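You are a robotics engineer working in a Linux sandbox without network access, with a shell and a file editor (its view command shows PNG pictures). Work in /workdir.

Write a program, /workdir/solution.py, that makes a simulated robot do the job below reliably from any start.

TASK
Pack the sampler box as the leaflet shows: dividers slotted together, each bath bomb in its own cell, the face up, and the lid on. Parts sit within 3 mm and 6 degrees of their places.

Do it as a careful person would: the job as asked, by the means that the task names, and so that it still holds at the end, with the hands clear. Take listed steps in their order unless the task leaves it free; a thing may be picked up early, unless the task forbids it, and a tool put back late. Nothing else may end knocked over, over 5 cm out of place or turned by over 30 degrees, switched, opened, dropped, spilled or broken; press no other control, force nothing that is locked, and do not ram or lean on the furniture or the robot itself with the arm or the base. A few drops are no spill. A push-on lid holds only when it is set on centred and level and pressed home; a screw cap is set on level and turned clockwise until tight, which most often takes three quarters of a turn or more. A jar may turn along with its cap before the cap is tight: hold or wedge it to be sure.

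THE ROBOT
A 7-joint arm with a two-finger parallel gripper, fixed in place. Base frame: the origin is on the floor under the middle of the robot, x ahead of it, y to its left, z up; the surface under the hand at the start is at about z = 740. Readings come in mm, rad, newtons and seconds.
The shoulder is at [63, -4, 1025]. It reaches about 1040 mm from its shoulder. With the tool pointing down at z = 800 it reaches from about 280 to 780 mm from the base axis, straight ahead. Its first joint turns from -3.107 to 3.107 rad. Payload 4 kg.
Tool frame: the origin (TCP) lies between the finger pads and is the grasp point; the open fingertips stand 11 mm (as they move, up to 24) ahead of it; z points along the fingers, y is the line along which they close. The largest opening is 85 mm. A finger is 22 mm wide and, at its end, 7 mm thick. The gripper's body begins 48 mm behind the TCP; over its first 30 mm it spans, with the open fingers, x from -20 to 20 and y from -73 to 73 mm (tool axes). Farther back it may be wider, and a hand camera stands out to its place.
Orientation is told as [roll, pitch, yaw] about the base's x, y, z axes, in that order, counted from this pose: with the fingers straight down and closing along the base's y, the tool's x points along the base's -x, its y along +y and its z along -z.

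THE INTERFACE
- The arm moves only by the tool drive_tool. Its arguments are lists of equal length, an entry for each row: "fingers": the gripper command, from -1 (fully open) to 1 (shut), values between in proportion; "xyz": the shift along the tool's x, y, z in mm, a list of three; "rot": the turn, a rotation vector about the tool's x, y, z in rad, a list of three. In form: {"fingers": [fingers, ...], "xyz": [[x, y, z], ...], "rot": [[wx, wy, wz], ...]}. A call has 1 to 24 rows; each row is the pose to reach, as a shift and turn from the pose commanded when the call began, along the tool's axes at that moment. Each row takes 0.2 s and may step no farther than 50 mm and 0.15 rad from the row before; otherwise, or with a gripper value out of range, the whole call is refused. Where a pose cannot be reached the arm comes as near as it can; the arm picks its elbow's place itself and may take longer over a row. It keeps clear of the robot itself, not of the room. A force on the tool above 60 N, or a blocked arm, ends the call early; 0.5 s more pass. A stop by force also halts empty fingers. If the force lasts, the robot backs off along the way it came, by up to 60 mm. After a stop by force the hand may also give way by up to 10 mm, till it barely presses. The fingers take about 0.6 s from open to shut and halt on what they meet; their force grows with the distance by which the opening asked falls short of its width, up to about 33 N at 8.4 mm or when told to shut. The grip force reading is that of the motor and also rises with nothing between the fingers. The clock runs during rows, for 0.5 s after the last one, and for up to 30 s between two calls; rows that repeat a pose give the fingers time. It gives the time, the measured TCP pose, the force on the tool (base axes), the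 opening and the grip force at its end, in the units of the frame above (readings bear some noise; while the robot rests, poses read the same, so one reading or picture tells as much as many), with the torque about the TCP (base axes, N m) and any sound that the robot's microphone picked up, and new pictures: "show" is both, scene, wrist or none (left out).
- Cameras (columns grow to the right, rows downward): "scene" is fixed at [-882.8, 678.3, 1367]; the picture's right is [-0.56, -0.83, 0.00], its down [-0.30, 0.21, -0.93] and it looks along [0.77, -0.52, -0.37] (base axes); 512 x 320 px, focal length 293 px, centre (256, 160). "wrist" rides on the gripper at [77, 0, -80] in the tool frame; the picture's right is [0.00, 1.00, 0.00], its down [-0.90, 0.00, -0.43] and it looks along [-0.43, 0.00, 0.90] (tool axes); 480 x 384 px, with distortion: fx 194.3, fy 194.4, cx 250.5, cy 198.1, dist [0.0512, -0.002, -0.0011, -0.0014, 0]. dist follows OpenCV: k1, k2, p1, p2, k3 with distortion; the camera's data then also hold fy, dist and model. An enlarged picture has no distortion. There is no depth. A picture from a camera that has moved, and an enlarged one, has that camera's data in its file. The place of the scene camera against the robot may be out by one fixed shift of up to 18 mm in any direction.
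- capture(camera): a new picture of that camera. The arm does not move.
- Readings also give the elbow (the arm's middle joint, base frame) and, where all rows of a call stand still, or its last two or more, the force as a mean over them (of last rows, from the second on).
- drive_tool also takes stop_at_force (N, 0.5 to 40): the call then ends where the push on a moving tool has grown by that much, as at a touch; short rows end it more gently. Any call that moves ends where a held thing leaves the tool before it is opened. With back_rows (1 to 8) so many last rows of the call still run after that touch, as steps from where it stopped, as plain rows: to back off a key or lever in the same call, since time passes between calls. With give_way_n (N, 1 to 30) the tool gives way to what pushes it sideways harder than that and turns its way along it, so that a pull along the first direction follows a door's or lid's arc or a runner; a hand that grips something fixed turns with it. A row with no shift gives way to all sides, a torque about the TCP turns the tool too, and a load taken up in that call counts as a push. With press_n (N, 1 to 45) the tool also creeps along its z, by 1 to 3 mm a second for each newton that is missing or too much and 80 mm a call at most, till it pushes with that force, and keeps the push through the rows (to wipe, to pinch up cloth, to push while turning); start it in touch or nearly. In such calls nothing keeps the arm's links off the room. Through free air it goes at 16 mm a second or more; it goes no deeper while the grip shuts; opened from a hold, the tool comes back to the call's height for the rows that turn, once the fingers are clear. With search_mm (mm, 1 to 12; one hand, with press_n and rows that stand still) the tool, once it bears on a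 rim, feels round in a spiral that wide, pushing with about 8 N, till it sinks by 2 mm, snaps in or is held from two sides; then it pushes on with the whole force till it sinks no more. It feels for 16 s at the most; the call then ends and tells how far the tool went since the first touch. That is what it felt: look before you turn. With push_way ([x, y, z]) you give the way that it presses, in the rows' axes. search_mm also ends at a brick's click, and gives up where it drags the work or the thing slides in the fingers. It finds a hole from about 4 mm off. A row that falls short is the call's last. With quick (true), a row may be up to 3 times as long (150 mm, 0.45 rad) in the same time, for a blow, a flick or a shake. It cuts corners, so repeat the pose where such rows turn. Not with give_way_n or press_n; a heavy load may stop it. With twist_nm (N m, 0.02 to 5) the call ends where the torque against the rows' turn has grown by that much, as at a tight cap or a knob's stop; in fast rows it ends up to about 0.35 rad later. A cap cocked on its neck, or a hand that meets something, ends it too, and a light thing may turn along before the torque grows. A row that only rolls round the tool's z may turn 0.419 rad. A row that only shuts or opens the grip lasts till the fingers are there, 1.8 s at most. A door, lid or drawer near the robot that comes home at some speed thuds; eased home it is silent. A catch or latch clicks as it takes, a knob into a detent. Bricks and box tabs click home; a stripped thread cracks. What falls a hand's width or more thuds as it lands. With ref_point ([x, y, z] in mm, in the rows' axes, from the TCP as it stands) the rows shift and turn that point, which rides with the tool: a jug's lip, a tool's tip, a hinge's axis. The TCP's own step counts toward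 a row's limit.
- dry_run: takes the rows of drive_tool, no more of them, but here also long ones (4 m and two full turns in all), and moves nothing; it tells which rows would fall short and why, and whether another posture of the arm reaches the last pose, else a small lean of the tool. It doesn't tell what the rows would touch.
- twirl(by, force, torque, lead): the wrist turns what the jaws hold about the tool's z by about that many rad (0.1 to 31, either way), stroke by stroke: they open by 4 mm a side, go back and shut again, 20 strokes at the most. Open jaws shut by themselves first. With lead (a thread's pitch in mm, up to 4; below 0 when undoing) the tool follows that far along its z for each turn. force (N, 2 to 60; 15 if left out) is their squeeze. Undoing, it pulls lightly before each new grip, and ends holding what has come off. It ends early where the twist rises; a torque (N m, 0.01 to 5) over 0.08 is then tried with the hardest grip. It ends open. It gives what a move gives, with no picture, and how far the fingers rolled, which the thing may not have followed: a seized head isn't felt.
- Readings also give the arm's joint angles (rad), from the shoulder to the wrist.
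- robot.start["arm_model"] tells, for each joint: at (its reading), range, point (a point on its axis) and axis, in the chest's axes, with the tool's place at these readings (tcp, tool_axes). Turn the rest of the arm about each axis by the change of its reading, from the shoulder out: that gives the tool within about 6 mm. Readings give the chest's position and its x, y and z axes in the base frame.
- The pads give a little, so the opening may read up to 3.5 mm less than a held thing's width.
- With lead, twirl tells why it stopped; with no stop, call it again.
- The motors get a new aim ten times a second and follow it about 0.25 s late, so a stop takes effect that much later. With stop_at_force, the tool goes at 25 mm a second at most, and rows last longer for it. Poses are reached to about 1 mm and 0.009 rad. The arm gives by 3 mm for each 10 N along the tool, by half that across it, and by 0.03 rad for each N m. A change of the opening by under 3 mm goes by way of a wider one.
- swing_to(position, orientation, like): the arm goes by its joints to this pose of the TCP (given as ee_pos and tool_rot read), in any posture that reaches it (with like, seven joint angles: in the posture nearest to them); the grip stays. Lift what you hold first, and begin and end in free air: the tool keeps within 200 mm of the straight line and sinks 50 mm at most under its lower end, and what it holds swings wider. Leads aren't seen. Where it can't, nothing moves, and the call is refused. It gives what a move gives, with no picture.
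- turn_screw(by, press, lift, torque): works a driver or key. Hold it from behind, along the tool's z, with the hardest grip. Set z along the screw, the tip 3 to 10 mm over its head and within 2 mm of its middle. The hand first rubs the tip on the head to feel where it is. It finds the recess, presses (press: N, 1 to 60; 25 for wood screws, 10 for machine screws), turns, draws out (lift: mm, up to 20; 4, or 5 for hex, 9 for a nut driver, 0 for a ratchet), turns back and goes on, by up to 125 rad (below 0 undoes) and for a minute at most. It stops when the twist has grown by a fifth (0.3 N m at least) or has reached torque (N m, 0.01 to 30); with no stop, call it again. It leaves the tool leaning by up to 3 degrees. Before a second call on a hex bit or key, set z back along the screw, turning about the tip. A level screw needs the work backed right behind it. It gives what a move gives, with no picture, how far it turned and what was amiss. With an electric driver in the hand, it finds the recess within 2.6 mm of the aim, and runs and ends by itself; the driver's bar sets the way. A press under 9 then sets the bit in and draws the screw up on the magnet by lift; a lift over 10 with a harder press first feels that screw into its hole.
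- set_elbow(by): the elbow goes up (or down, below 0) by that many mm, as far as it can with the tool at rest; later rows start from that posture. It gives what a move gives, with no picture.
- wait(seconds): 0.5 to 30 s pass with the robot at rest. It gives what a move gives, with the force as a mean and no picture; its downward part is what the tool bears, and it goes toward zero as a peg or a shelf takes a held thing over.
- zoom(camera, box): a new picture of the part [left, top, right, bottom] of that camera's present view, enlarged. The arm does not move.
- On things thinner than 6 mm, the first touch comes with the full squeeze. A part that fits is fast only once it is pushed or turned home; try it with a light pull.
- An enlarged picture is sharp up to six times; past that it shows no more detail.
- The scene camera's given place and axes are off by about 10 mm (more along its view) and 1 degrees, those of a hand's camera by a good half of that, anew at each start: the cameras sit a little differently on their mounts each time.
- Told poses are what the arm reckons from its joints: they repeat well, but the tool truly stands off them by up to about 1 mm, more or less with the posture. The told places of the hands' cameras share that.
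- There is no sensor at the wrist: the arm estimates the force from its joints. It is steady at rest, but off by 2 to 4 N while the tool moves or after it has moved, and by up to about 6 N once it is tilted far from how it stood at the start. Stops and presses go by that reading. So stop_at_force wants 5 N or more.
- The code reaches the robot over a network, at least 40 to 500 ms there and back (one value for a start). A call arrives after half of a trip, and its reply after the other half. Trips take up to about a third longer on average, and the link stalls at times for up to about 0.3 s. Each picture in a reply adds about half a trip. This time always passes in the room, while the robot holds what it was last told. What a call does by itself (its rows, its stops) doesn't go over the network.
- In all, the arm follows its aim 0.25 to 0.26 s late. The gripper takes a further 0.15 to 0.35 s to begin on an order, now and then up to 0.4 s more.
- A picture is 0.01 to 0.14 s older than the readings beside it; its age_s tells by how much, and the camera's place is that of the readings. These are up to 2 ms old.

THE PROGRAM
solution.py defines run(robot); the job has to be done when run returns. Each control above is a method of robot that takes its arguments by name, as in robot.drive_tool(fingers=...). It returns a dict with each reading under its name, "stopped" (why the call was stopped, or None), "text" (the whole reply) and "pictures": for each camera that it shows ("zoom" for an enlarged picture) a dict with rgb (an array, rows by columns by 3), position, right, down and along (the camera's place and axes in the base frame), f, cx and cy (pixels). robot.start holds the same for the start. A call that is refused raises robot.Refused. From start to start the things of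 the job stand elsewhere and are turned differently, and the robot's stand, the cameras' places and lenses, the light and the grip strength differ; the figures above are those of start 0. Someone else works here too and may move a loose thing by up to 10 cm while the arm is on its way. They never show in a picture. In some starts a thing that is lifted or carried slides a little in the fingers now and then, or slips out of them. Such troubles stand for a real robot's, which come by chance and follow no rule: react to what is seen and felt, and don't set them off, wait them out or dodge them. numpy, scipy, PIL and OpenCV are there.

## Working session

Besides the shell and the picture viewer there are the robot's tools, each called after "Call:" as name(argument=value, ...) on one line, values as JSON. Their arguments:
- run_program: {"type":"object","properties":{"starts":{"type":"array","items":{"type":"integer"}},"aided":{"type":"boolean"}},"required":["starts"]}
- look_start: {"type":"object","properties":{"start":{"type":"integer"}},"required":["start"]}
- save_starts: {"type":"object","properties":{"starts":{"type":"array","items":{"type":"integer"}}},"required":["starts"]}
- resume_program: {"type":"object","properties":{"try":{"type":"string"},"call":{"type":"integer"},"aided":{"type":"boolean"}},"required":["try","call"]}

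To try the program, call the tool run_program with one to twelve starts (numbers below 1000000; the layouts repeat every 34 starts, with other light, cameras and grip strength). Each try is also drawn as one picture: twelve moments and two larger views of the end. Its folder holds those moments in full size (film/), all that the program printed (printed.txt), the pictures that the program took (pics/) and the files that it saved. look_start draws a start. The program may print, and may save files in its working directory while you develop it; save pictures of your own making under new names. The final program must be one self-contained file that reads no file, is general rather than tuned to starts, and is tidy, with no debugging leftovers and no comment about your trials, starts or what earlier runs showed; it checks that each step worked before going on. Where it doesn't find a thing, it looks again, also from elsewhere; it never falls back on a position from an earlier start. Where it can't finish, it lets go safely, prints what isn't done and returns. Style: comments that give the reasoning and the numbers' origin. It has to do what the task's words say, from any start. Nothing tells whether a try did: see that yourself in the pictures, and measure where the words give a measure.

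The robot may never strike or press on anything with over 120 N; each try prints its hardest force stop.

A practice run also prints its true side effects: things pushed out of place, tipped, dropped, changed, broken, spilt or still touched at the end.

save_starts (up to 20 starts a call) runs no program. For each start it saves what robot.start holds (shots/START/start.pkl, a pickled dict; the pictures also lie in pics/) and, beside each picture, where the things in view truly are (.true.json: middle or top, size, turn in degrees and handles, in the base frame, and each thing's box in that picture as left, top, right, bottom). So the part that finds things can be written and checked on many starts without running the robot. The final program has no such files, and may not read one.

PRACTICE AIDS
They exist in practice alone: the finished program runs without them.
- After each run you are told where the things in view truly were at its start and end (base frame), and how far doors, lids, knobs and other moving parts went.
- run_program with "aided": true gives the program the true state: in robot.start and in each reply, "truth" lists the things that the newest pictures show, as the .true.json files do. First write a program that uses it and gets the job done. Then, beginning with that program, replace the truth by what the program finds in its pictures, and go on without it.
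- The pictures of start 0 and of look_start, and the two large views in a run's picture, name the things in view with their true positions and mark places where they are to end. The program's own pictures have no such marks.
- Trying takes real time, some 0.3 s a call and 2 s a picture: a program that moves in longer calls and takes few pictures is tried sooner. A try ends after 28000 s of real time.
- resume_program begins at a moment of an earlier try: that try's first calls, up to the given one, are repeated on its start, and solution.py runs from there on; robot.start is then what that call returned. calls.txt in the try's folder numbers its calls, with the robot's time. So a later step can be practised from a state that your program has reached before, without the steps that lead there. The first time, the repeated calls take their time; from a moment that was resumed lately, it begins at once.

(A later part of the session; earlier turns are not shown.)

```bash
cd /workdir && cat src/b_vision.py
```

```text
# ---------------------------------------------------------------- pictures

class Eyes:
    """What all pictures share: the camera's true seat, the table's colour, the leaflet."""

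    def __init__(self):
        self.mount = np.eye(4)   # true camera in the frame of the told one
        self.neutral = np.zeros(2, np.float32)
        self.sheet = None        # pose of the leaflet's sheet, which hides things

    def hidden(self, eye, points):
        """Whether the sheet stands between the eye and the points."""
        if self.sheet is None:
            return np.zeros(np.broadcast(eye, points).shape[:-1], bool)
        to_sheet = inv(self.sheet)
        a, b = apply(to_sheet, eye), apply(to_sheet, points)
        share = a[..., 2:] / (a[..., 2:] - b[..., 2:] + 1e-9)
        hit = a + share * (b - a)
        return ((a[..., 2] * b[..., 2] < 0) & (abs(hit[..., 0]) < SHEET_SIZE[0] / 2)
                & (hit[..., 1] > -10) & (hit[..., 1] < SHEET_SIZE[1]))


def camera_pose(data):
    pose = frame(data['position'])
    u, _, v = np.linalg.svd(np.array([data['right'], data['down'], data['along']]).T)
    pose[:3, :3] = u @ v  # the told axes are rounded
    return pose


def to_pixels(data, local):
    """Points in the camera's axes to (column, row); OpenCV's lens model."""
    depth = np.maximum(local[..., 2], 1e-3)
    x, y = np.clip(local[..., 0] / depth, -3, 3), np.clip(local[..., 1] / depth, -3, 3)
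    if 'dist' in data:
        k1, k2, p1, p2, k3 = data['dist']
        r2 = np.minimum(x * x + y * y, 4)  # the polynomial turns back far outside the picture
        k = 1 + r2 * (k1 + r2 * (k2 + r2 * k3))
        x, y = (x * k + 2 * p1 * x * y + p2 * (r2 + 2 * x * x),
                y * k + 2 * p2 * x * y + p1 * (r2 + 2 * y * y))
    return np.stack([data['cx'] + data['f'] * x, data['cy'] + data.get('fy', data['f']) * y], -1)


class Picture:
    """A wrist picture that can be read at points in space."""

    def __init__(self, eyes, data, hand, gap):
        self.eyes, self.data, self.hand, self.gap = eyes, data, hand, gap
        self.told = camera_pose(data)
        # A light blur takes out the grain; the 8 keeps dark pixels from seeming coloured.
        rgb = cv2.GaussianBlur(data['rgb'].astype(np.float32), (0, 0), 0.6 * max(1, data['f'] / 300))
        self.light = rgb.mean(2) / np.percentile(rgb.mean(2), 80)
        self.chroma = np.log((rgb[..., [0, 2]] + 8) / (rgb[..., 1:2] + 8))
        self.layers = {}

    @property
    def camera(self):
        return self.told @ self.eyes.mount

    @property
    def eye(self):
        return self.camera[:3, 3]

    def pixels(self, points):
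        # The told centre counts from the picture's corner, array indices from a pixel's middle.
        return to_pixels(self.data, apply(inv(self.camera), points)) - 0.5

    def fingers(self):
        """Mask of the pixels that the fingers cover."""
        mask = np.zeros(self.light.shape, np.uint8)
        around = unit(grid([-1, 1], [-1, 1], [-1, 1])) * 1.5
        for side in (1, -1):
            balls = finger_balls(self.gap, side)
            for group in (balls[:6], balls[6:9], balls[8:]):
                shell = (group[:, None, :3] + group[:, None, 3:] * around).reshape(-1, 3)
                corners = np.round(self.pixels(apply(self.hand, shell))).astype(np.int32)
                cv2.fillConvexPoly(mask, cv2.convexHull(corners), 1)
        return mask > 0

    def erase(self, corners):
        """Takes the colour out of a convex body, so that it is not taken for something else."""
        hull = cv2.convexHull(np.round(self.pixels(corners)).astype(np.int32))
        mask = cv2.fillConvexPoly(np.zeros(self.light.shape, np.uint8), hull, 1)
        self.chroma[mask > 0] = self.eyes.neutral
        self.layers = {}

    def layer(self, name):
        """Brightness, or how much of a colour each pixel has (1 is usual); NaN on the fingers."""
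        if name not in self.layers:
            if name == 'light':
                value = self.light.copy()
            else:
                hue, usual, most = COLOURS[name]
                c, s = np.cos(rad(hue)), np.sin(rad(hue))
                chroma = self.chroma - self.eyes.neutral
                # Nothing is left 34 degrees off the hue; neighbouring hues are 36 or more apart.
                strength = chroma @ [c, s] - 1.5 * abs(chroma @ [-s, c])
                value = np.maximum(np.minimum(strength / usual, (most - norm(chroma, axis=-1)) / 0.05), 0)
            value[self.fingers()] = np.nan
            self.layers[name] = value
        return self.layers[name]

    def read(self, name, points):
        """A layer's values at these points; NaN where they are not seen."""
        where = np.moveaxis(self.pixels(points)[..., ::-1], -1, 0)
        value = map_coordinates(self.layer(name), where, order=1, cval=np.nan, prefilter=False)
        value[self.eyes.hidden(self.eye, points)] = np.nan
        return value


SCAN_STEP = 3.0  # as wide as a divider, so that none falls between the grid's lines


def top_view(pictures, layer, xy, z):
    """A layer mapped onto a level plane; steep and near views count most."""
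    points = np.dstack([xy, np.full(xy.shape[:2], z)])
    total, weights = 0.0, 1e-12
    for picture in pictures:
        value = np.minimum(picture.read(layer, points), 1)
        weight = np.isfinite(value) * (100 / norm(points - picture.eye, axis=-1)) ** 6
        total, weights = total + weight * np.nan_to_num(value), weights + weight
    view = (total / weights).astype(np.float32)
    return 0.8 * view + 0.2 * cv2.GaussianBlur(view, (0, 0), 2)  # so that a match peaks in its middle


def scan(pictures, its_kind, middle, radius, count=1):
    """The best matches of a kind's colour marks around a place: (score up to 1, pose)."""
    n = int(radius / SCAN_STEP)
    pad = int(max(norm(points[:, :2], axis=1).max() for _, points, _ in its_kind.marks) / SCAN_STEP) + 1
    axis = np.arange(-n - pad, n + pad + 1) * SCAN_STEP
    xy = np.stack(np.meshgrid(middle[0] + axis, middle[1] + axis, indexing='ij'), -1)
    views = {key: top_view(pictures, key[0], xy, middle[2] + key[1])
             for key in {(layer, z) for layer, points, _ in its_kind.marks for z in points[:, 2]}}
    best = np.full((2 * n + 1, 2 * n + 1), -1, np.float32)
    best_yaw = np.zeros_like(best)
    for yaw in its_kind.yaws:
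        score = np.zeros_like(best)
        for layer, points, weight in its_kind.marks:
            cells = np.round(apply(upright((0, 0, 0), yaw), points) / SCAN_STEP).astype(int) + pad
            for (i, j, _), z in zip(cells, points[:, 2]):
                score += weight / len(points) * views[layer, z][i:i + 2 * n + 1, j:j + 2 * n + 1]
        best_yaw[score > best] = yaw
        best = np.maximum(best, score)
    xy, found = xy[pad:-pad, pad:-pad], []
    for _ in range(count):
        at = np.unravel_index(best.argmax(), best.shape)
        pose = upright((*xy[at], middle[2]), float(best_yaw[at]))
        found.append((float(best[at]), pose))
        # No second match inside this one: blank its body and 22 mm around it.
        half = abs(its_kind.hull).max(0)[:2] if its_kind.hull is not None else np.zeros(2)
        local = (xy - pose[:2, 3]) @ pose[:2, :2]
        best[(abs(local) < half * [1.5, 1] + 18).all(-1)] = -1
    return found


def outline(picture, corners):
    """Samples on a convex body's outline: points, outward normals and tangents."""
    order = cv2.convexHull(picture.pixels(corners).astype(np.float32), returnPoints=False)[:, 0]
    points, tangents = [], []
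    for a, b in zip(corners[order], corners[np.roll(order, -1)]):
        count = int(norm(b - a) / 6) + 1
        points += [a + (b - a) * (k + 0.5) / count for k in range(count)]
        tangents += [unit(b - a)] * count
    points, tangents = np.array(points), np.array(tangents)
    normals = unit(np.cross(points - picture.eye, tangents))
    normals *= np.sign(((points - corners.mean(0)) * normals).sum(1))[:, None]
    return points, normals, tangents


def find_edges(picture, its_kind, pose, reach):
    """Looks for a kind's edges within reach of where the pose puts them.

    Each edge found spans a plane with the eye.  Gives the model's points (its own
    frame), the normals of those planes, the edges' contrast, and how many were in view.
    """
    groups = [(layer, apply(pose, points), way @ pose[:3, :3].T, along @ pose[:3, :3].T)
              for layer, points, way, along in its_kind.edges]
    if its_kind.hull is not None:
        groups.append((its_kind.colour, *outline(picture, apply(pose, its_kind.hull))))
    # Edges are as soft as the pixels are large, or about 1 mm at the best.
    soft = max(1.0, 1.2 * norm(pose[:3, 3] - picture.eye) / picture.data['f'])
    step = soft / 4
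    offsets = np.arange(-int(reach / step) - 4, int(reach / step) + 5) * step
    found, in_view = [], 0
    for layer, points, ways, tangents in groups:
        line = points[:, None] + offsets[:, None] * ways[:, None]
        profile = np.mean([picture.read(layer, line + t * tangents[:, None]) for t in (-0.8, 0, 0.8)], 0)
        seen = np.isfinite(profile).all(1)
        in_view += seen.sum()
        fall = -gaussian_filter1d(np.nan_to_num(profile), 1.6, order=1, mode='nearest') * 4
        peak = fall[:, 3:-3].argmax(1) + 3
        left, top, right = (fall[np.arange(len(peak)), peak + k] for k in (-1, 0, 1))
        good = seen & (top > np.maximum(left, right)) & (top > (0.02 if layer == 'light' else 0.05))
        exact = offsets[peak] + step * (left - right) / (2 * (left - 2 * top + right) - 1e-9)
        planes = unit(np.cross(points + exact[:, None] * ways - picture.eye, tangents))
        contrast = np.minimum(top / (0.12 if layer == 'light' else 0.25), 1)
        found.append(np.c_[apply(inv(pose), points), planes, contrast][good])
    found = np.vstack(found)
    return found[:, :3], found[:, 3:6], found[:, 6], in_view


def fit(pictures, its_kind, pose, doubt, reaches=(6, 4, 2.5, 1.5, 1.5), axes=None):
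    """Refines a pose on the edges in the pictures.

    doubt: how far the pose may be out along and about its own axes, or the given ones.
    Also gives the share of the edge samples in view that lie on the result, in the
    worst picture.
    """
    first, share = pose, 0.0
    turn = np.eye(6) if axes is None else np.kron(np.eye(2), axes.T @ pose[:3, :3])
    stiff = turn.T / np.square(doubt) @ turn
    for reach in reaches:
        edges = [find_edges(picture, its_kind, pose, reach) for picture in pictures]
        points, planes, contrast = (np.concatenate([e[k] for e in edges]) for k in range(3))
        eyes = np.vstack([np.tile(p.eye, (len(e[0]), 1)) for p, e in zip(pictures, edges)])
        if len(points) < 8:
            return first, 0.0
        for _ in range(5):
            miss = ((apply(pose, points) - eyes) * planes).sum(1)
            local = planes @ pose[:3, :3]
            slope = np.c_[local, np.cross(points, local)]
            # Edges are good to about 0.5 mm; those far off belong to something else.
            weight = contrast / (1 + (miss / (reach / 3)) ** 2) ** 2 / 0.5 ** 2
            moved = inv(first) @ pose
            drift = np.r_[moved[:3, 3], Rotation.from_matrix(moved[:3, :3]).as_rotvec()]
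            change = -np.linalg.solve(slope.T * weight @ slope + stiff,
                                      slope.T @ (weight * miss) + stiff @ drift)
            pose = pose @ frame(change[:3], change[3:])
        hits = np.split(abs(miss) < 1.0, np.cumsum([len(e[0]) for e in edges])[:-1])
        share = min(hit.sum() / max(e[3], 12) for hit, e in zip(hits, edges))
    return pose, share


def turn_face(picture, pose):
    """The face's pose, turned so that its lenses lie where the gold is missing; None if they don't show."""
    poses = [upright(pose[:3, 3], yaw) for yaw in every(1)]
    gold = np.nan_to_num(picture.read('gold', np.array([apply(p, LENSES) for p in poses])), nan=1)
    gold = gaussian_filter1d(np.minimum(gold, 1).mean(1), 3, mode='wrap')
    return poses[gold.argmin()] if np.ptp(gold) > 0.25 else None
```

```bash
cd /workdir && cat src/c_arm.py
```

```text
# ---------------------------------------------------------------- the arm

def told_pose(reply):
    pose = frame(reply['ee_pos'])
    pose[:3, :3] = Rotation.from_euler('xyz', reply['tool_rot']).as_matrix() * [-1, 1, -1]
    return pose


class Arm:
    """Straight moves, the grip and the wrist camera; and which poses the arm can take."""

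    def __init__(self, robot, eyes):
        self.robot, self.eyes = robot, eyes
        self.reply = start = robot.start
        self.asked = 85.0  # the opening last asked for
        self.lens = start['pictures']['wrist']
        self.seat = inv(self.pose) @ camera_pose(self.lens)
        chest = frame(start['chest position'])
        chest[:3, :3] = np.transpose(start['chest axes'])
        model = start['arm_model']
        joints = apply(chest, np.array(model['point'] + [model['tcp']]))
        self.shoulder = np.r_[joints[0, :2], joints[1, 2]]
        self.upper, self.fore, self.hand = norm(np.diff(joints[[1, 3, 5, 7]], axis=0), axis=1)

    @property
    def pose(self):
        return told_pose(self.reply)

    @property
    def gap(self):
        return self.reply['finger_gap']

    @property
    def holding(self):
        """Whether something keeps the fingers from closing as asked."""
        return self.gap > self.asked + 1.5 and 'left the tool' not in (self.reply.get('stopped') or '')

    def azimuth(self, place):
        return np.arctan2(place[..., 1] - self.shoulder[1], place[..., 0] - self.shoulder[0])

    def posture(self, poses):
        """With the elbow up: the margin to the arm's limits (mm or so), and the forearm's spheres."""
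        along = poses[:, :3, 2]
        wrist = poses[:, :3, 3] - self.hand * along
        span = norm(wrist - self.shoulder, axis=1, keepdims=True)
        way = (wrist - self.shoulder) / span
        foot = (self.upper ** 2 - self.fore ** 2 + span ** 2) / (2 * span)
        rise = np.sqrt(np.maximum(self.upper ** 2 - foot ** 2, 0))
        elbow = self.shoulder + foot * way + rise * unit(UP - way * way[:, 2:])
        forearm = unit(wrist - elbow)
        bend = np.arccos(np.clip((forearm * along).sum(1), -1, 1))
        hinge = np.cross(forearm, along)
        twist = np.arctan2((hinge * poses[:, :3, 0]).sum(1), -(hinge * poses[:, :3, 1]).sum(1))
        # Keep off the stretched and the folded elbow, the straight wrist and the last two
        # joints' stops (2.04 and 3.05 rad); 200 mm a rad makes the angles comparable.
        margin = np.min([self.upper + self.fore - 7 - span[:, 0], span[:, 0] - 290,
                         200 * (bend - 0.25), 200 * (1.9 - bend), 200 * (2.7 - abs(twist))], 0)
        return margin, wrist[:, None] + np.array([0, 0.3, 0.6, 1])[:, None] * (elbow - wrist)[:, None]

    def line(self, a, b, step, turn):
        """Poses from a (left out) to b.  The heading never passes the last joint's stop."""
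        rows = []
        for pose in (a, b):
            angles = Rotation.from_matrix(pose[:3, :3] * [1, -1, -1]).as_euler('ZYX') * [1, -1, 1]
            ahead = self.azimuth(pose[:3, 3])
            angles[0] = ahead + wrap(angles[0] - ahead)
            rows.append(np.r_[pose[:3, 3], angles])
        change = rows[1] - rows[0]
        count = int(max(norm(change[:3]) / step, abs(change[3:]).sum() / turn)) + 1
        return hand_poses(np.linspace(rows[0], rows[1], count + 1)[1:])

    def drive(self, steps, **options):
        """One call of drive_tool; the steps are poses in the tool's present frame."""
        self.reply = self.robot.drive_tool(
            fingers=[1 - self.asked / 42.5] * len(steps), xyz=steps[:, :3, 3].tolist(),
            rot=Rotation.from_matrix(steps[:, :3, :3]).as_rotvec().tolist(), **options)
        if 'left the tool' in (self.reply['stopped'] or ''):
            raise Mishap('it slipped out of the fingers')

    def move(self, *goals, step=40.0, touch=None):
        """Goes straight from goal to goal.  With touch (N), tells whether it met something."""
        corners = [self.pose, *goals]
        path = np.vstack([self.line(a, b, step, 0.13) for a, b in zip(corners, corners[1:])])
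        path = np.vstack([path, path[-1:]])  # one row more, for the arm to settle
        for first in range(0, len(path), 24):
            part = path[first:first + 24]
            # Counting from the measured pose takes out the arm's standing error as well.
            self.drive(inv(self.pose) @ part, **({'stop_at_force': touch} if touch else {}))
            if self.reply['stopped'] and touch:
                return True
            if self.reply['stopped']:
                raise Mishap('the hand was stopped: ' + self.reply['stopped'])
            distance, angle = apart(self.pose, part[-1])
            if distance > 6 or angle > 0.05:
                raise Mishap('the arm fell short of a pose')
        return False

    def grip(self, opening):
        self.asked = float(np.clip(opening, 0, 85))
        self.drive(np.tile(np.eye(4), (4, 1, 1)))

    def swing(self, goal):
        """Goes by the joints into the plain elbow-up posture; for high, free air only."""
        angles = Rotation.from_matrix(goal[:3, :3] * [-1, 1, -1]).as_euler('xyz')
        like = [float(self.azimuth(goal[:3, 3])), 0.2, 0, 1.4, 0, 1.1, 0]
        self.reply = self.robot.swing_to(position=goal[:3, 3].tolist(), orientation=angles.tolist(), like=like)

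    def raise_elbow(self):
        """The elbow drifts sideways over many moves; posture() counts on its being up."""
        if abs(self.reply['joint angles'][2]) > 0.4:
            self.reply = self.robot.set_elbow(by=200)

    def look(self, points=None):
        """A wrist picture: the whole view, or enlarged to the part that holds the points."""
        if points is None:
            data = self.robot.capture(camera='wrist')['pictures']['wrist']
        else:
            pixels = to_pixels(self.lens, apply(inv(self.pose @ self.seat @ self.eyes.mount), points))
            size = np.array(self.lens['rgb'].shape[1::-1])
            half = size / 2 * np.clip(((np.ptp(pixels, axis=0) + 8) / size).max(), 0.2, 0.95)
            middle = np.clip((pixels.min(0) + pixels.max(0)) / 2, half, size - half)
            box = np.r_[middle - half, middle + half].round().astype(int).tolist()
            data = self.robot.zoom(camera='wrist', box=box)['pictures']['zoom']
        return Picture(self.eyes, data, self.pose, self.gap)


# ---------------------------------------------------------------- planning

FOREARM = 55.0  # radius of the forearm and wrist, with some to spare
TRAVEL = 62.0   # lowest point of hand and load on the way: clear of the rim (46) and the bow (47)


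class Space:
    """The room that the hand, at one opening and with its load, has among the things."""

    def __init__(self, arm, table, things, gap, load=None):
        self.arm, self.table = arm, table
        self.solids = [solid for thing in things for solid in thing.solids()]
        self.balls = hand_balls(gap)
        if load:
            balls = load.kind.balls
            self.balls = np.vstack([self.balls, np.c_[apply(load.pose, balls[:, :3]), balls[:, 3]]])

    def centres(self, poses):
        return self.balls[:, :3] @ poses[:, :3, :3].transpose(0, 2, 1) + poses[:, None, :3, 3]

    def gaps(self, poses):
        """For each pose: the margin to the arm's limits, then each sphere's distance from the nearest thing."""
        margin, forearm = self.arm.posture(poses)
        centres = np.concatenate([self.centres(poses), forearm], 1)
        nearest = centres[..., 2] - self.table
        for pose, half, rounding in self.solids:
            out = abs((centres - pose[:3, 3]) @ pose[:3, :3]) - half
            inside = np.minimum(out.max(-1), 0)
            nearest = np.minimum(nearest, norm(np.maximum(out, 0), axis=-1) + inside - rounding)
        return np.c_[margin, nearest - np.r_[self.balls[:, 3], [FOREARM] * 4]]

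    def cost(self, poses, shifts):
        """Grows as things come near the poses or their shifted copies; infinite at a touch."""
        gaps = np.min([self.gaps(shifted(poses, shift)) for shift in (0, *shifts)], 0)
        # The camera on the far side leaves the last joint the most freedom.
        twist = wrap(yaw_of(poses) - self.arm.azimuth(poses[:, :3, 3]))
        near = np.exp(-np.maximum(gaps, 0) / 5)
        return np.where(gaps.min(1) < -1, np.inf, 3 * near[:, 0] + 0.3 * near.sum(1) + 0.3 * twist ** 2)

    def raised(self, poses):
        lowest = (self.centres(poses)[..., 2] - self.balls[:, 3]).min(1)
        return shifted(poses, np.maximum(self.table + TRAVEL - lowest, 0)[:, None] * UP)

    def free(self, a, b):
        """Whether the line keeps 8 mm off everything, or as much as its ends do."""
        gaps = self.gaps(np.vstack([a[None], self.arm.line(a, b, 12, 0.08)]))
        wanted = np.minimum(np.r_[0, [8] * (gaps.shape[1] - 1)], min(gaps[0].min(), gaps[-1].min()) - 1)
        return bool((gaps >= wanted).all())

    def route(self, a, b):
        """Corner poses that lead from a to b: up, across and down, or else by way of others."""
        high = self.raised(np.array([a, b]))
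        if self.free(a, high[0]) and self.free(*high) and self.free(high[1], b):
            return [*high, b]
        random = np.random.default_rng(0)
        between = self.arm.line(a, b, 5, 0.02)
        vias = between[random.integers(len(between), size=240)]
        spread = random.uniform(0.2, 1, (len(vias), 1))
        vias = shifted(vias, spread * random.normal([0, 0, 50], [130, 130, 90], (len(vias), 3)))
        vias[:, :3, :3] = vias[:, :3, :3] @ Rotation.from_rotvec(
            spread * random.normal(0, 0.2, (len(vias), 3))).as_matrix()
        vias = self.raised(np.vstack([high, vias]))
        vias = vias[self.gaps(vias).min(1) > 8]
        first = [via for via in vias if self.free(a, via)]
        last = [via for via in vias if self.free(via, b)]

        def length(pair):
            return sum(np.dot(apart(p, q), [1, 200]) for p, q in zip((a, *pair), (*pair, b)))

        for pair in sorted(((p, q) for p in first for q in last), key=length)[:1500]:
            if self.free(*pair):
                return [*pair, b]
        raise Mishap('no free way was found for the hand')


def grips(its_kind, lean):
    """Hand poses in a part's own frame, one for each heading."""
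    poses = hand_poses(grid([0], [0], [0], its_kind.headings, lean[:1], lean[1:]))
    height, short = its_kind.hold
    if not short:  # a leaning fingertip, 22 wide, dips its corner toward what is below
        height += 0.8 * 11 * abs(np.sin(lean[0]))
    return shifted(poses, height * UP - (short + tip_ahead(its_kind.width)) * poses[:, :3, 2])


def misfit(its_kind, turns):
    """The cost of a part's going in with these turns about its axis."""
    return np.where(abs(wrap(turns, its_kind.symmetry)) < 0.01, 0, its_kind.skew)


def into_cell(hands, cell, gap, rises, spare):
    """For each hand pose (box frame) and rise: the shift that fits the fingers into a cell, and their play.

    spare: how far the fingers may sink below a pose and still fit.
    """
    points = finger_edges(gap) @ hands[:, :3, :3].transpose(0, 2, 1) + hands[:, None, :3, 3]
    heights = points[:, None, :, 2] + rises[:, None] - spare
    room = np.empty((2, len(hands), len(rises), 2))
    for axis in (0, 1):
        for k, side in enumerate((-1, 1)):
            face, top = ((WALL, RIM) if cell[axis] == side
                         else ((side * cell[axis] + 0.5) * CELL - 1.5, FLOOR + DIVIDER))
            out = np.where(heights < top, side * points[:, None, :, axis], face - 20)
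            room[k, :, :, axis] = face - out.max(2)
    play = room.sum(0)
    margin = np.minimum(play / 2, 0.6)
    shift = np.clip(0, margin - room[0], room[1] - margin)
    return np.dstack([shift, np.broadcast_to(rises, play.shape[:2])]), play.min(2)
```

```bash
cd /workdir && sed -n 1,320p src/d_job.py
```

```text
# ---------------------------------------------------------------- the job

TRIES = 8    # for each part
TOUCH = 8    # N; the force reading is off by up to 4 N while the hand moves
DETOUR = 16  # the cost above which a bath bomb is rather set down on the way and taken anew

# How far a pose may be out along and about its own axes, before a fit.
ON_TABLE = (10, 10, 0.3, FIXED, FIXED, 0.1)  # its height is known
LOOSE = (10, 10, 10, 0.05, 0.05, 0.1)

# Survey poses: distance from the shoulder, azimuth and pitch (degrees).  Together they show
# all of the table that the arm reaches, and the leaflet from three sides.
SURVEY = ((430, 5, 18), (600, 25, 30), (430, 45, 18), (600, 65, 30), (430, 85, 18))


def standing(its_kind):
    """The doubt for a part that stands upright; a bath bomb's outline tells nothing of its turn."""
    return 10, 10, its_kind.rest[1], FIXED, FIXED, 0.1 if len(its_kind.yaws) > 1 else FIXED


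class Scout:
    """Knows where everything is, gets about among it, and looks for what is not known."""

    def __init__(self, robot):
        self.eyes = Eyes()
        self.arm = Arm(robot, self.eyes)
        self.table = TABLE
        self.box = self.leaflet = None
        self.loose = []       # parts that are still to be packed
        self.packed = []      # parts in their places, posed in the box
        self.held = None      # posed in the tool's frame
        self.way_back = None  # where the hand was before it went in close
        self.surveys = 0

    def space(self, gap, without=None, load=None):
        things = [self.leaflet, self.box, *self.loose]
        things += [Thing(spot.kind, self.box.pose @ spot.pose) for spot in self.packed]
        return Space(self.arm, self.table, [t for t in things if t and t is not without], gap, load)

    def travel(self, goal):
        self.way_back = None
        space = self.space(max(self.arm.gap, self.arm.asked), load=self.held)
        self.arm.move(*space.route(self.arm.pose, goal), step=28 if self.held else 44)
        self.arm.raise_elbow()
        self.way_back = goal

    def views(self, point, distances):
        """Free hand poses that show a point clear of the fingers: poses, costs, slants of the view."""
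        choices = grid(every(15), rad([-12, 0, 10, 20, 30, 42, 55]), rad([-20, 0, 20]), rad([-8, -18]), distances)
        poses = hand_poses(np.c_[np.zeros((len(choices), 3)), choices[:, :3]])
        rays = poses[:, :3, 0] * np.sin(choices[:, 3:4]) + poses[:, :3, 2] * np.cos(choices[:, 3:4])
        eyes = point - rays * choices[:, 4:]
        poses = shifted(poses, eyes - poses[:, :3, :3] @ CAMERA)
        space = self.space(max(self.arm.gap, self.arm.asked), load=self.held)
        gaps = space.gaps(poses)
        good = (gaps[:, 0] > 12) & (gaps[:, 1:].min(1) > 15) & (-rays[:, 2] > 0.5)
        good &= ~self.eyes.hidden(eyes[:, None], point + ring(22, 0, 6)).any(1)
        if not good.any():
            raise Mishap('no place was found to look from')
        slant = np.arccos(-rays[:, 2])
        cost = 3 * slant + 2 * abs(choices[:, 2]) - choices[:, 3] + np.log(choices[:, 4])
        return poses[good], cost[good], slant[good]

    def go_and_see(self, point, distance, like=None):
        """Brings the camera over a point, with the hand turned much as it is or is to be."""
        poses, cost, _ = self.views(point, [distance, 1.3 * distance])
        turn = apart(poses, self.arm.pose if like is None else like)[1]
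        self.travel(poses[np.argmin(cost + 0.5 * turn)])

    def survey(self):
        """Pictures of the whole table from 390 above it, well over the leaflet; each time from elsewhere."""
        height, turn = TABLE + 390, (0, -10, 10)[self.surveys % 3]
        self.surveys += 1
        poses = hand_poses([[*apply(upright(self.arm.shoulder, rad(a + turn)), np.array([r, 0, 0]))[:2],
                             height, rad(a + turn), rad(pitch), 0] for r, a, pitch in SURVEY])
        if self.box:
            self.travel(poses[0])
        else:
            self.arm.move(shifted(self.arm.pose, (height - self.arm.pose[2, 3]) * UP))
            self.arm.swing(poses[0])
        pictures = []
        for pose in poses:
            self.arm.move(pose)
            pictures.append(self.arm.look())
        return pictures

    def workspace(self):
        """Middle and half width of the square that holds all that the arm can reach of the table."""
        return np.r_[self.arm.shoulder[:2] + [430, 380], self.table], 560

    def find_furniture(self, pictures):
        """The lid, the leaflet and the box, in this order: each would confuse the next."""
        middle, radius = self.workspace()
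        self.loose = []
        for lid in self.notice(pictures, LID, middle, radius, 1):
            for picture in pictures:
                picture.erase(apply(lid.pose, LID.hull * [1.1, 1.1, 1]))
        self.find_leaflet(pictures)
        score, pose = scan(pictures, BOX, middle, radius)[0]
        if score > 0.45 and not self.packed:
            self.box = Thing(BOX, pose)

    def find_leaflet(self, pictures):
        middle, radius = self.workspace()
        self.eyes.sheet = None
        # Picture by picture, since some show it from behind.
        matches = [scan([picture], LEAFLET, middle + [150, 150, 0], radius)[0] for picture in pictures]
        score, pose = max(matches, key=lambda match: match[0])
        if score > 0.55:
            showing = [picture for picture, match in zip(pictures, matches) if match[0] > 0.8 * score]
            self.leaflet = Thing(LEAFLET, fit(showing, LEAFLET, pose, ON_TABLE, (14, 10, 6, 4))[0])
        if self.leaflet:
            self.eyes.sheet = self.leaflet.pose @ SHEET

    def find_parts(self, pictures):
        middle, radius = self.workspace()
        for its_kind in (FACE, *ROUND.values()):
            self.notice(pictures, its_kind, middle, radius, 4)
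        # The dividers' rack shares a pan with the lid; far from it, hoses look much like them.
        for lid in [thing for thing in self.loose if thing.kind is LID]:
            for its_kind in (TEAL, GOLD):
                self.notice(pictures, its_kind, lid.place, 300, 2)

    def notice(self, pictures, its_kind, middle, radius, count):
        """Scans for a kind of part and brings the list of loose parts up to date."""
        found = []
        for score, pose in scan(pictures, its_kind, np.r_[middle[:2], self.table + its_kind.rest[0]], radius, count):
            places = [self.box.pose @ spot.pose for spot in self.packed if spot.kind is its_kind]
            if score < its_kind.least or any(apart(pose, place)[0] < 20 for place in places):
                continue
            same = [t for t in self.loose if t.kind is its_kind and apart(t.pose, pose)[0] < 20]
            thing = same[0] if same else Thing(its_kind, pose)
            thing.pose, thing.score = pose, score
            self.loose += [] if same else [thing]
            found.append(thing)
        return found

    def calibrate(self):
        """Finds the camera's true seat on the hand, and the table's height, from the empty box.

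        Views from all sides tell a shift of the camera from a shift of the box, leaning
        views give the heights, near and far ones tell a turn of the camera from a shift.
        """
        poses, _, slant = self.views(self.box.place + FLOOR * UP, [215, 340])
        poses = poses[(slant < rad(27)) & (poses[:, 2, 2] < -np.cos(rad(36)))]
        chosen = [poses[np.argmax(poses[:, 2, 3])]]
        while len(chosen) < 7:
            nearest = np.min([np.dot([1, 200], apart(poses, pose)) for pose in chosen], 0)
            chosen.append(poses[nearest.argmax()])
        chosen.sort(key=lambda pose: wrap(yaw_of(pose) - self.arm.azimuth(self.box.place)))
        sights = []
        for pose in chosen:
            self.travel(pose)
            picture = self.arm.look(self.box.bounds(20))
            score, pose = scan([picture], BOX, self.box.place, 30)[0]
            pose, share = fit([picture], EMPTY_BOX, pose, LOOSE, (9, 6, 4, 2.5, 1.5, 1.5))
            if share > 0.5:
                points, planes, contrast, _ = find_edges(picture, EMPTY_BOX, pose, 1.5)
                sights.append((picture.told, points, planes @ picture.camera[:3, :3], contrast))
                box = pose
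        if len(sights) < 6:
            raise Mishap('the box is not where it was seen')

        def misses(x):
            pose, mount = upright(x[:3], x[3]), frame(x[4:7], x[7:])
            return np.concatenate([(apply(inv(told @ mount) @ pose, points) * planes).sum(1) * contrast
                                   for told, points, planes, contrast in sights])

        x = least_squares(misses, np.r_[box[:3, 3], yaw_of(box), np.zeros(6)], loss='soft_l1', f_scale=0.3,
                          x_scale=[1, 1, 1, 0.01, 1, 1, 1, 0.01, 0.01, 0.01]).x
        if np.percentile(abs(misses(x)), 80) > 1.0:
            raise Mishap('the box moved while it was measured')
        self.box.pose, self.table, self.eyes.mount = upright(x[:3], x[3]), x[2], frame(x[4:7], x[7:])

    def get_bearings(self):
        pictures = self.survey()
        # Most of what is bright in these pictures is the table.
        self.eyes.neutral = np.median(np.vstack([p.chroma[(p.light > 0.85) & ~p.fingers()] for p in pictures]), 0)
        self.find_furniture(pictures)
        if not self.box:
            raise Mishap('the box was not found')
        self.calibrate()
        self.find_leaflet(pictures)
        self.find_parts(pictures)

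    def measure_box(self, picture):
        """Follows the box by its rim; tells whether it is still about where it was."""
        pose, share = fit([picture], BOX, self.box.pose, ON_TABLE, (4, 2.5, 1.5, 1.5))
        if share < 0.5:
            return False
        self.box.pose = upright((*pose[:2, 3], self.table), yaw_of(pose))
        return True

    def look_in_box(self, like=None):
        """A near picture of the box, which is searched for if it has been moved."""
        for distance in (215, 330, 420):
            self.go_and_see(self.box.place + 20 * UP, distance, like)
            picture = self.arm.look(self.box.bounds(10) if distance < 300 else None)
            if self.measure_box(picture) and distance < 300:
                return picture
            score, pose = scan([picture], BOX, self.box.place, 140)[0]
            if score > 0.35:
                # The box looks the same after half a turn: keep to the side that was begun.
                yaw = yaw_of(self.box.pose)
                pose = upright(pose[:3, 3], yaw + wrap(yaw_of(pose) - yaw, np.pi))
                self.box.pose = fit([picture], BOX, pose, ON_TABLE, (9, 6, 4, 2.5))[0]
                self.go_and_see(self.box.place + 20 * UP, 215, like)
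                picture = self.arm.look(self.box.bounds(10))
                if self.measure_box(picture):
                    return picture
        raise Mishap('the box was not found again')

    def search(self, its_kind, place):
        """Looks around a place; someone may have moved a part by 100, or it may have rolled."""
        self.go_and_see(np.r_[place[:2], self.table + 20], 300)
        self.notice([self.arm.look()], its_kind, place, 170, 3)

    def look_all_over(self):
        pictures = self.survey()
        self.find_furniture(pictures)
        self.find_parts(pictures)
        self.look_in_box()

    def cell_of(self, pose):
        """The cell of the box that a pose lies in, or None."""
        place = (inv(self.box.pose) @ pose)[:2, 3]
        return np.round(place / CELL).astype(int) if abs(place).max() < WALL else None

    def trouble(self, thing):
        """For choosing among like parts: a sure match first, and then the one at the handiest distance."""
        if self.cell_of(thing.pose) is not None:
            return -1
        hidden = self.eyes.hidden(thing.place + 400 * UP, thing.place + ring(40, 0, 6)).any()
        unsure = max(1.4 * thing.kind.least - thing.score, 0)
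        return abs(norm((thing.place - self.arm.shoulder)[:2]) - 500) + 400 * hidden + 1e4 * unsure


class Packer(Scout):
    """Moves the parts.  A spot is a part as it is to lie, posed in the box."""

    def __init__(self, robot):
        super().__init__(robot)
        self.vacated = []  # parts as they stood when they were taken: places known to bear them
        self.redone = []   # a spot for each time that its part was not well in it
        self.flaws = {}    # what had to be left as it was, by spot

    # ------------------------------------------------------------ choosing a grip

    def rate_takes(self, thing, hands):
        """Hand poses for taking a part, fitted into its cell if it lies in one, and their costs."""
        its_kind, cell = thing.kind, self.cell_of(thing.pose)
        if its_kind.drops is None or cell is None:
            space = self.space(its_kind.opening, thing)
            return hands, space.cost(hands, (-35 * hands[:, :3, 2], its_kind.lift * UP))
        # Fingers that come down beside their aim shove the bath bomb over, or take it off centre.
        shifts, play = into_cell(inv(self.box.pose) @ hands, cell, its_kind.width + 2.8, np.arange(0, 2.1, 0.5), 0)
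        shifts = shifts @ self.box.pose[:3, :3].T
        aside = abs(shifts @ hands[:, :3, :3])
        cost = np.where((play > -0.3) & (aside[..., :2] < 7).all(2), aside @ [0.3, 1, 2], np.inf)
        hands = shifted(hands, shifts[np.arange(len(hands)), cost.argmin(1)])
        return hands, cost.min(1) + self.space(its_kind.width, thing).cost(hands, (25 * UP, 50 * UP))

    def rate_puts(self, spot, hands, without=None):
        """Hand poses for putting a part in its spot, fitted into its cell if it has one, and their costs."""
        its_kind, extra = spot.kind, 0
        if its_kind.drops is not None:
            cell = np.round(spot.place[:2] / CELL)
            shifts, play = into_cell(inv(self.box.pose) @ hands, cell, its_kind.release, its_kind.drops, 1.2)
            # The scatter of a landing grows with the fall; a shift is an error from the outset.
            cost = (0.6 * (shifts[..., 2] - its_kind.drops[0]) + 2 * (shifts[..., :2] ** 2).sum(2)
                    + np.where(play > 0.5, 4 / np.maximum(play, 0.5), np.inf))
            hands = shifted(hands, shifts[np.arange(len(hands)), cost.argmin(1)] @ self.box.pose[:3, :3].T)
            extra = cost.min(1)
        return hands, extra + self.space(its_kind.release, without).cost(hands, (25 * UP, 50 * UP))

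    def plan(self, thing, spot, picture=None):
        """The hand's pose for the best grip on a part that also serves at its spot; None if there is none.

        The part is only turned about the vertical on its way, so both ends share one lean.
        """
        its_kind, best = thing.kind, (np.inf, None)
        turning = misfit(its_kind, its_kind.headings - its_kind.headings[:, None])
        for lean in sorted(its_kind.leans, key=norm):
            if 6 * norm(lean) > best[0]:
                break
            hands = grips(its_kind, lean)
            takes, take_cost = self.rate_takes(thing, thing.pose @ hands)
            put_cost = (self.rate_puts(spot, self.box.pose @ spot.pose @ hands, thing)[1] + turning).min(1)
            if its_kind in ROUND.values() and self.resting_places(its_kind):
                put_cost = np.minimum(put_cost, DETOUR + 2)
            if picture and its_kind is FACE:
                take_cost += self.clutter(picture, takes)
            cost = take_cost + put_cost + 6 * norm(lean)
            if cost.min() < best[0]:
                best = cost.min(), takes[cost.argmin()]
        return best[1]

    def clutter(self, picture, takes):
        """Cost of edges under the fingertips: the face is held below the height of a pan's rim."""
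        feet = grid([-11, -5, 0, 5, 11], [25, 28, 31, 34, 37], [tip_ahead(FACE.width)])
        feet = np.array([[apply(take, feet * [1, side, 1]) for side in (1, -1)] for take in takes])
        light = np.nan_to_num(picture.read('light', feet), nan=1.0)
        return 15 * np.ptp(light, axis=2).max(1)

    def hands_at(self, pose):
        """The hand's poses with the held part at a pose, turned every way; and what each turn costs."""
        turns = self.held.kind.headings
        hands = np.array([pose @ upright((0, 0, 0), turn) @ inv(self.held.pose) for turn in turns])
        return hands, misfit(self.held.kind, turns)

    def aim(self, spot):
        """The best pose of the hand for letting the held part go at its spot, and its cost."""
        hands, turning = self.hands_at(self.box.pose @ spot.pose)
        hands, cost = self.rate_puts(spot, hands)
        return hands[np.argmin(cost + turning)], np.min(cost + turning)

    def resting_places(self, its_kind):
        """Where such a part can be set down: where one like it stood, and nothing stands now."""
```

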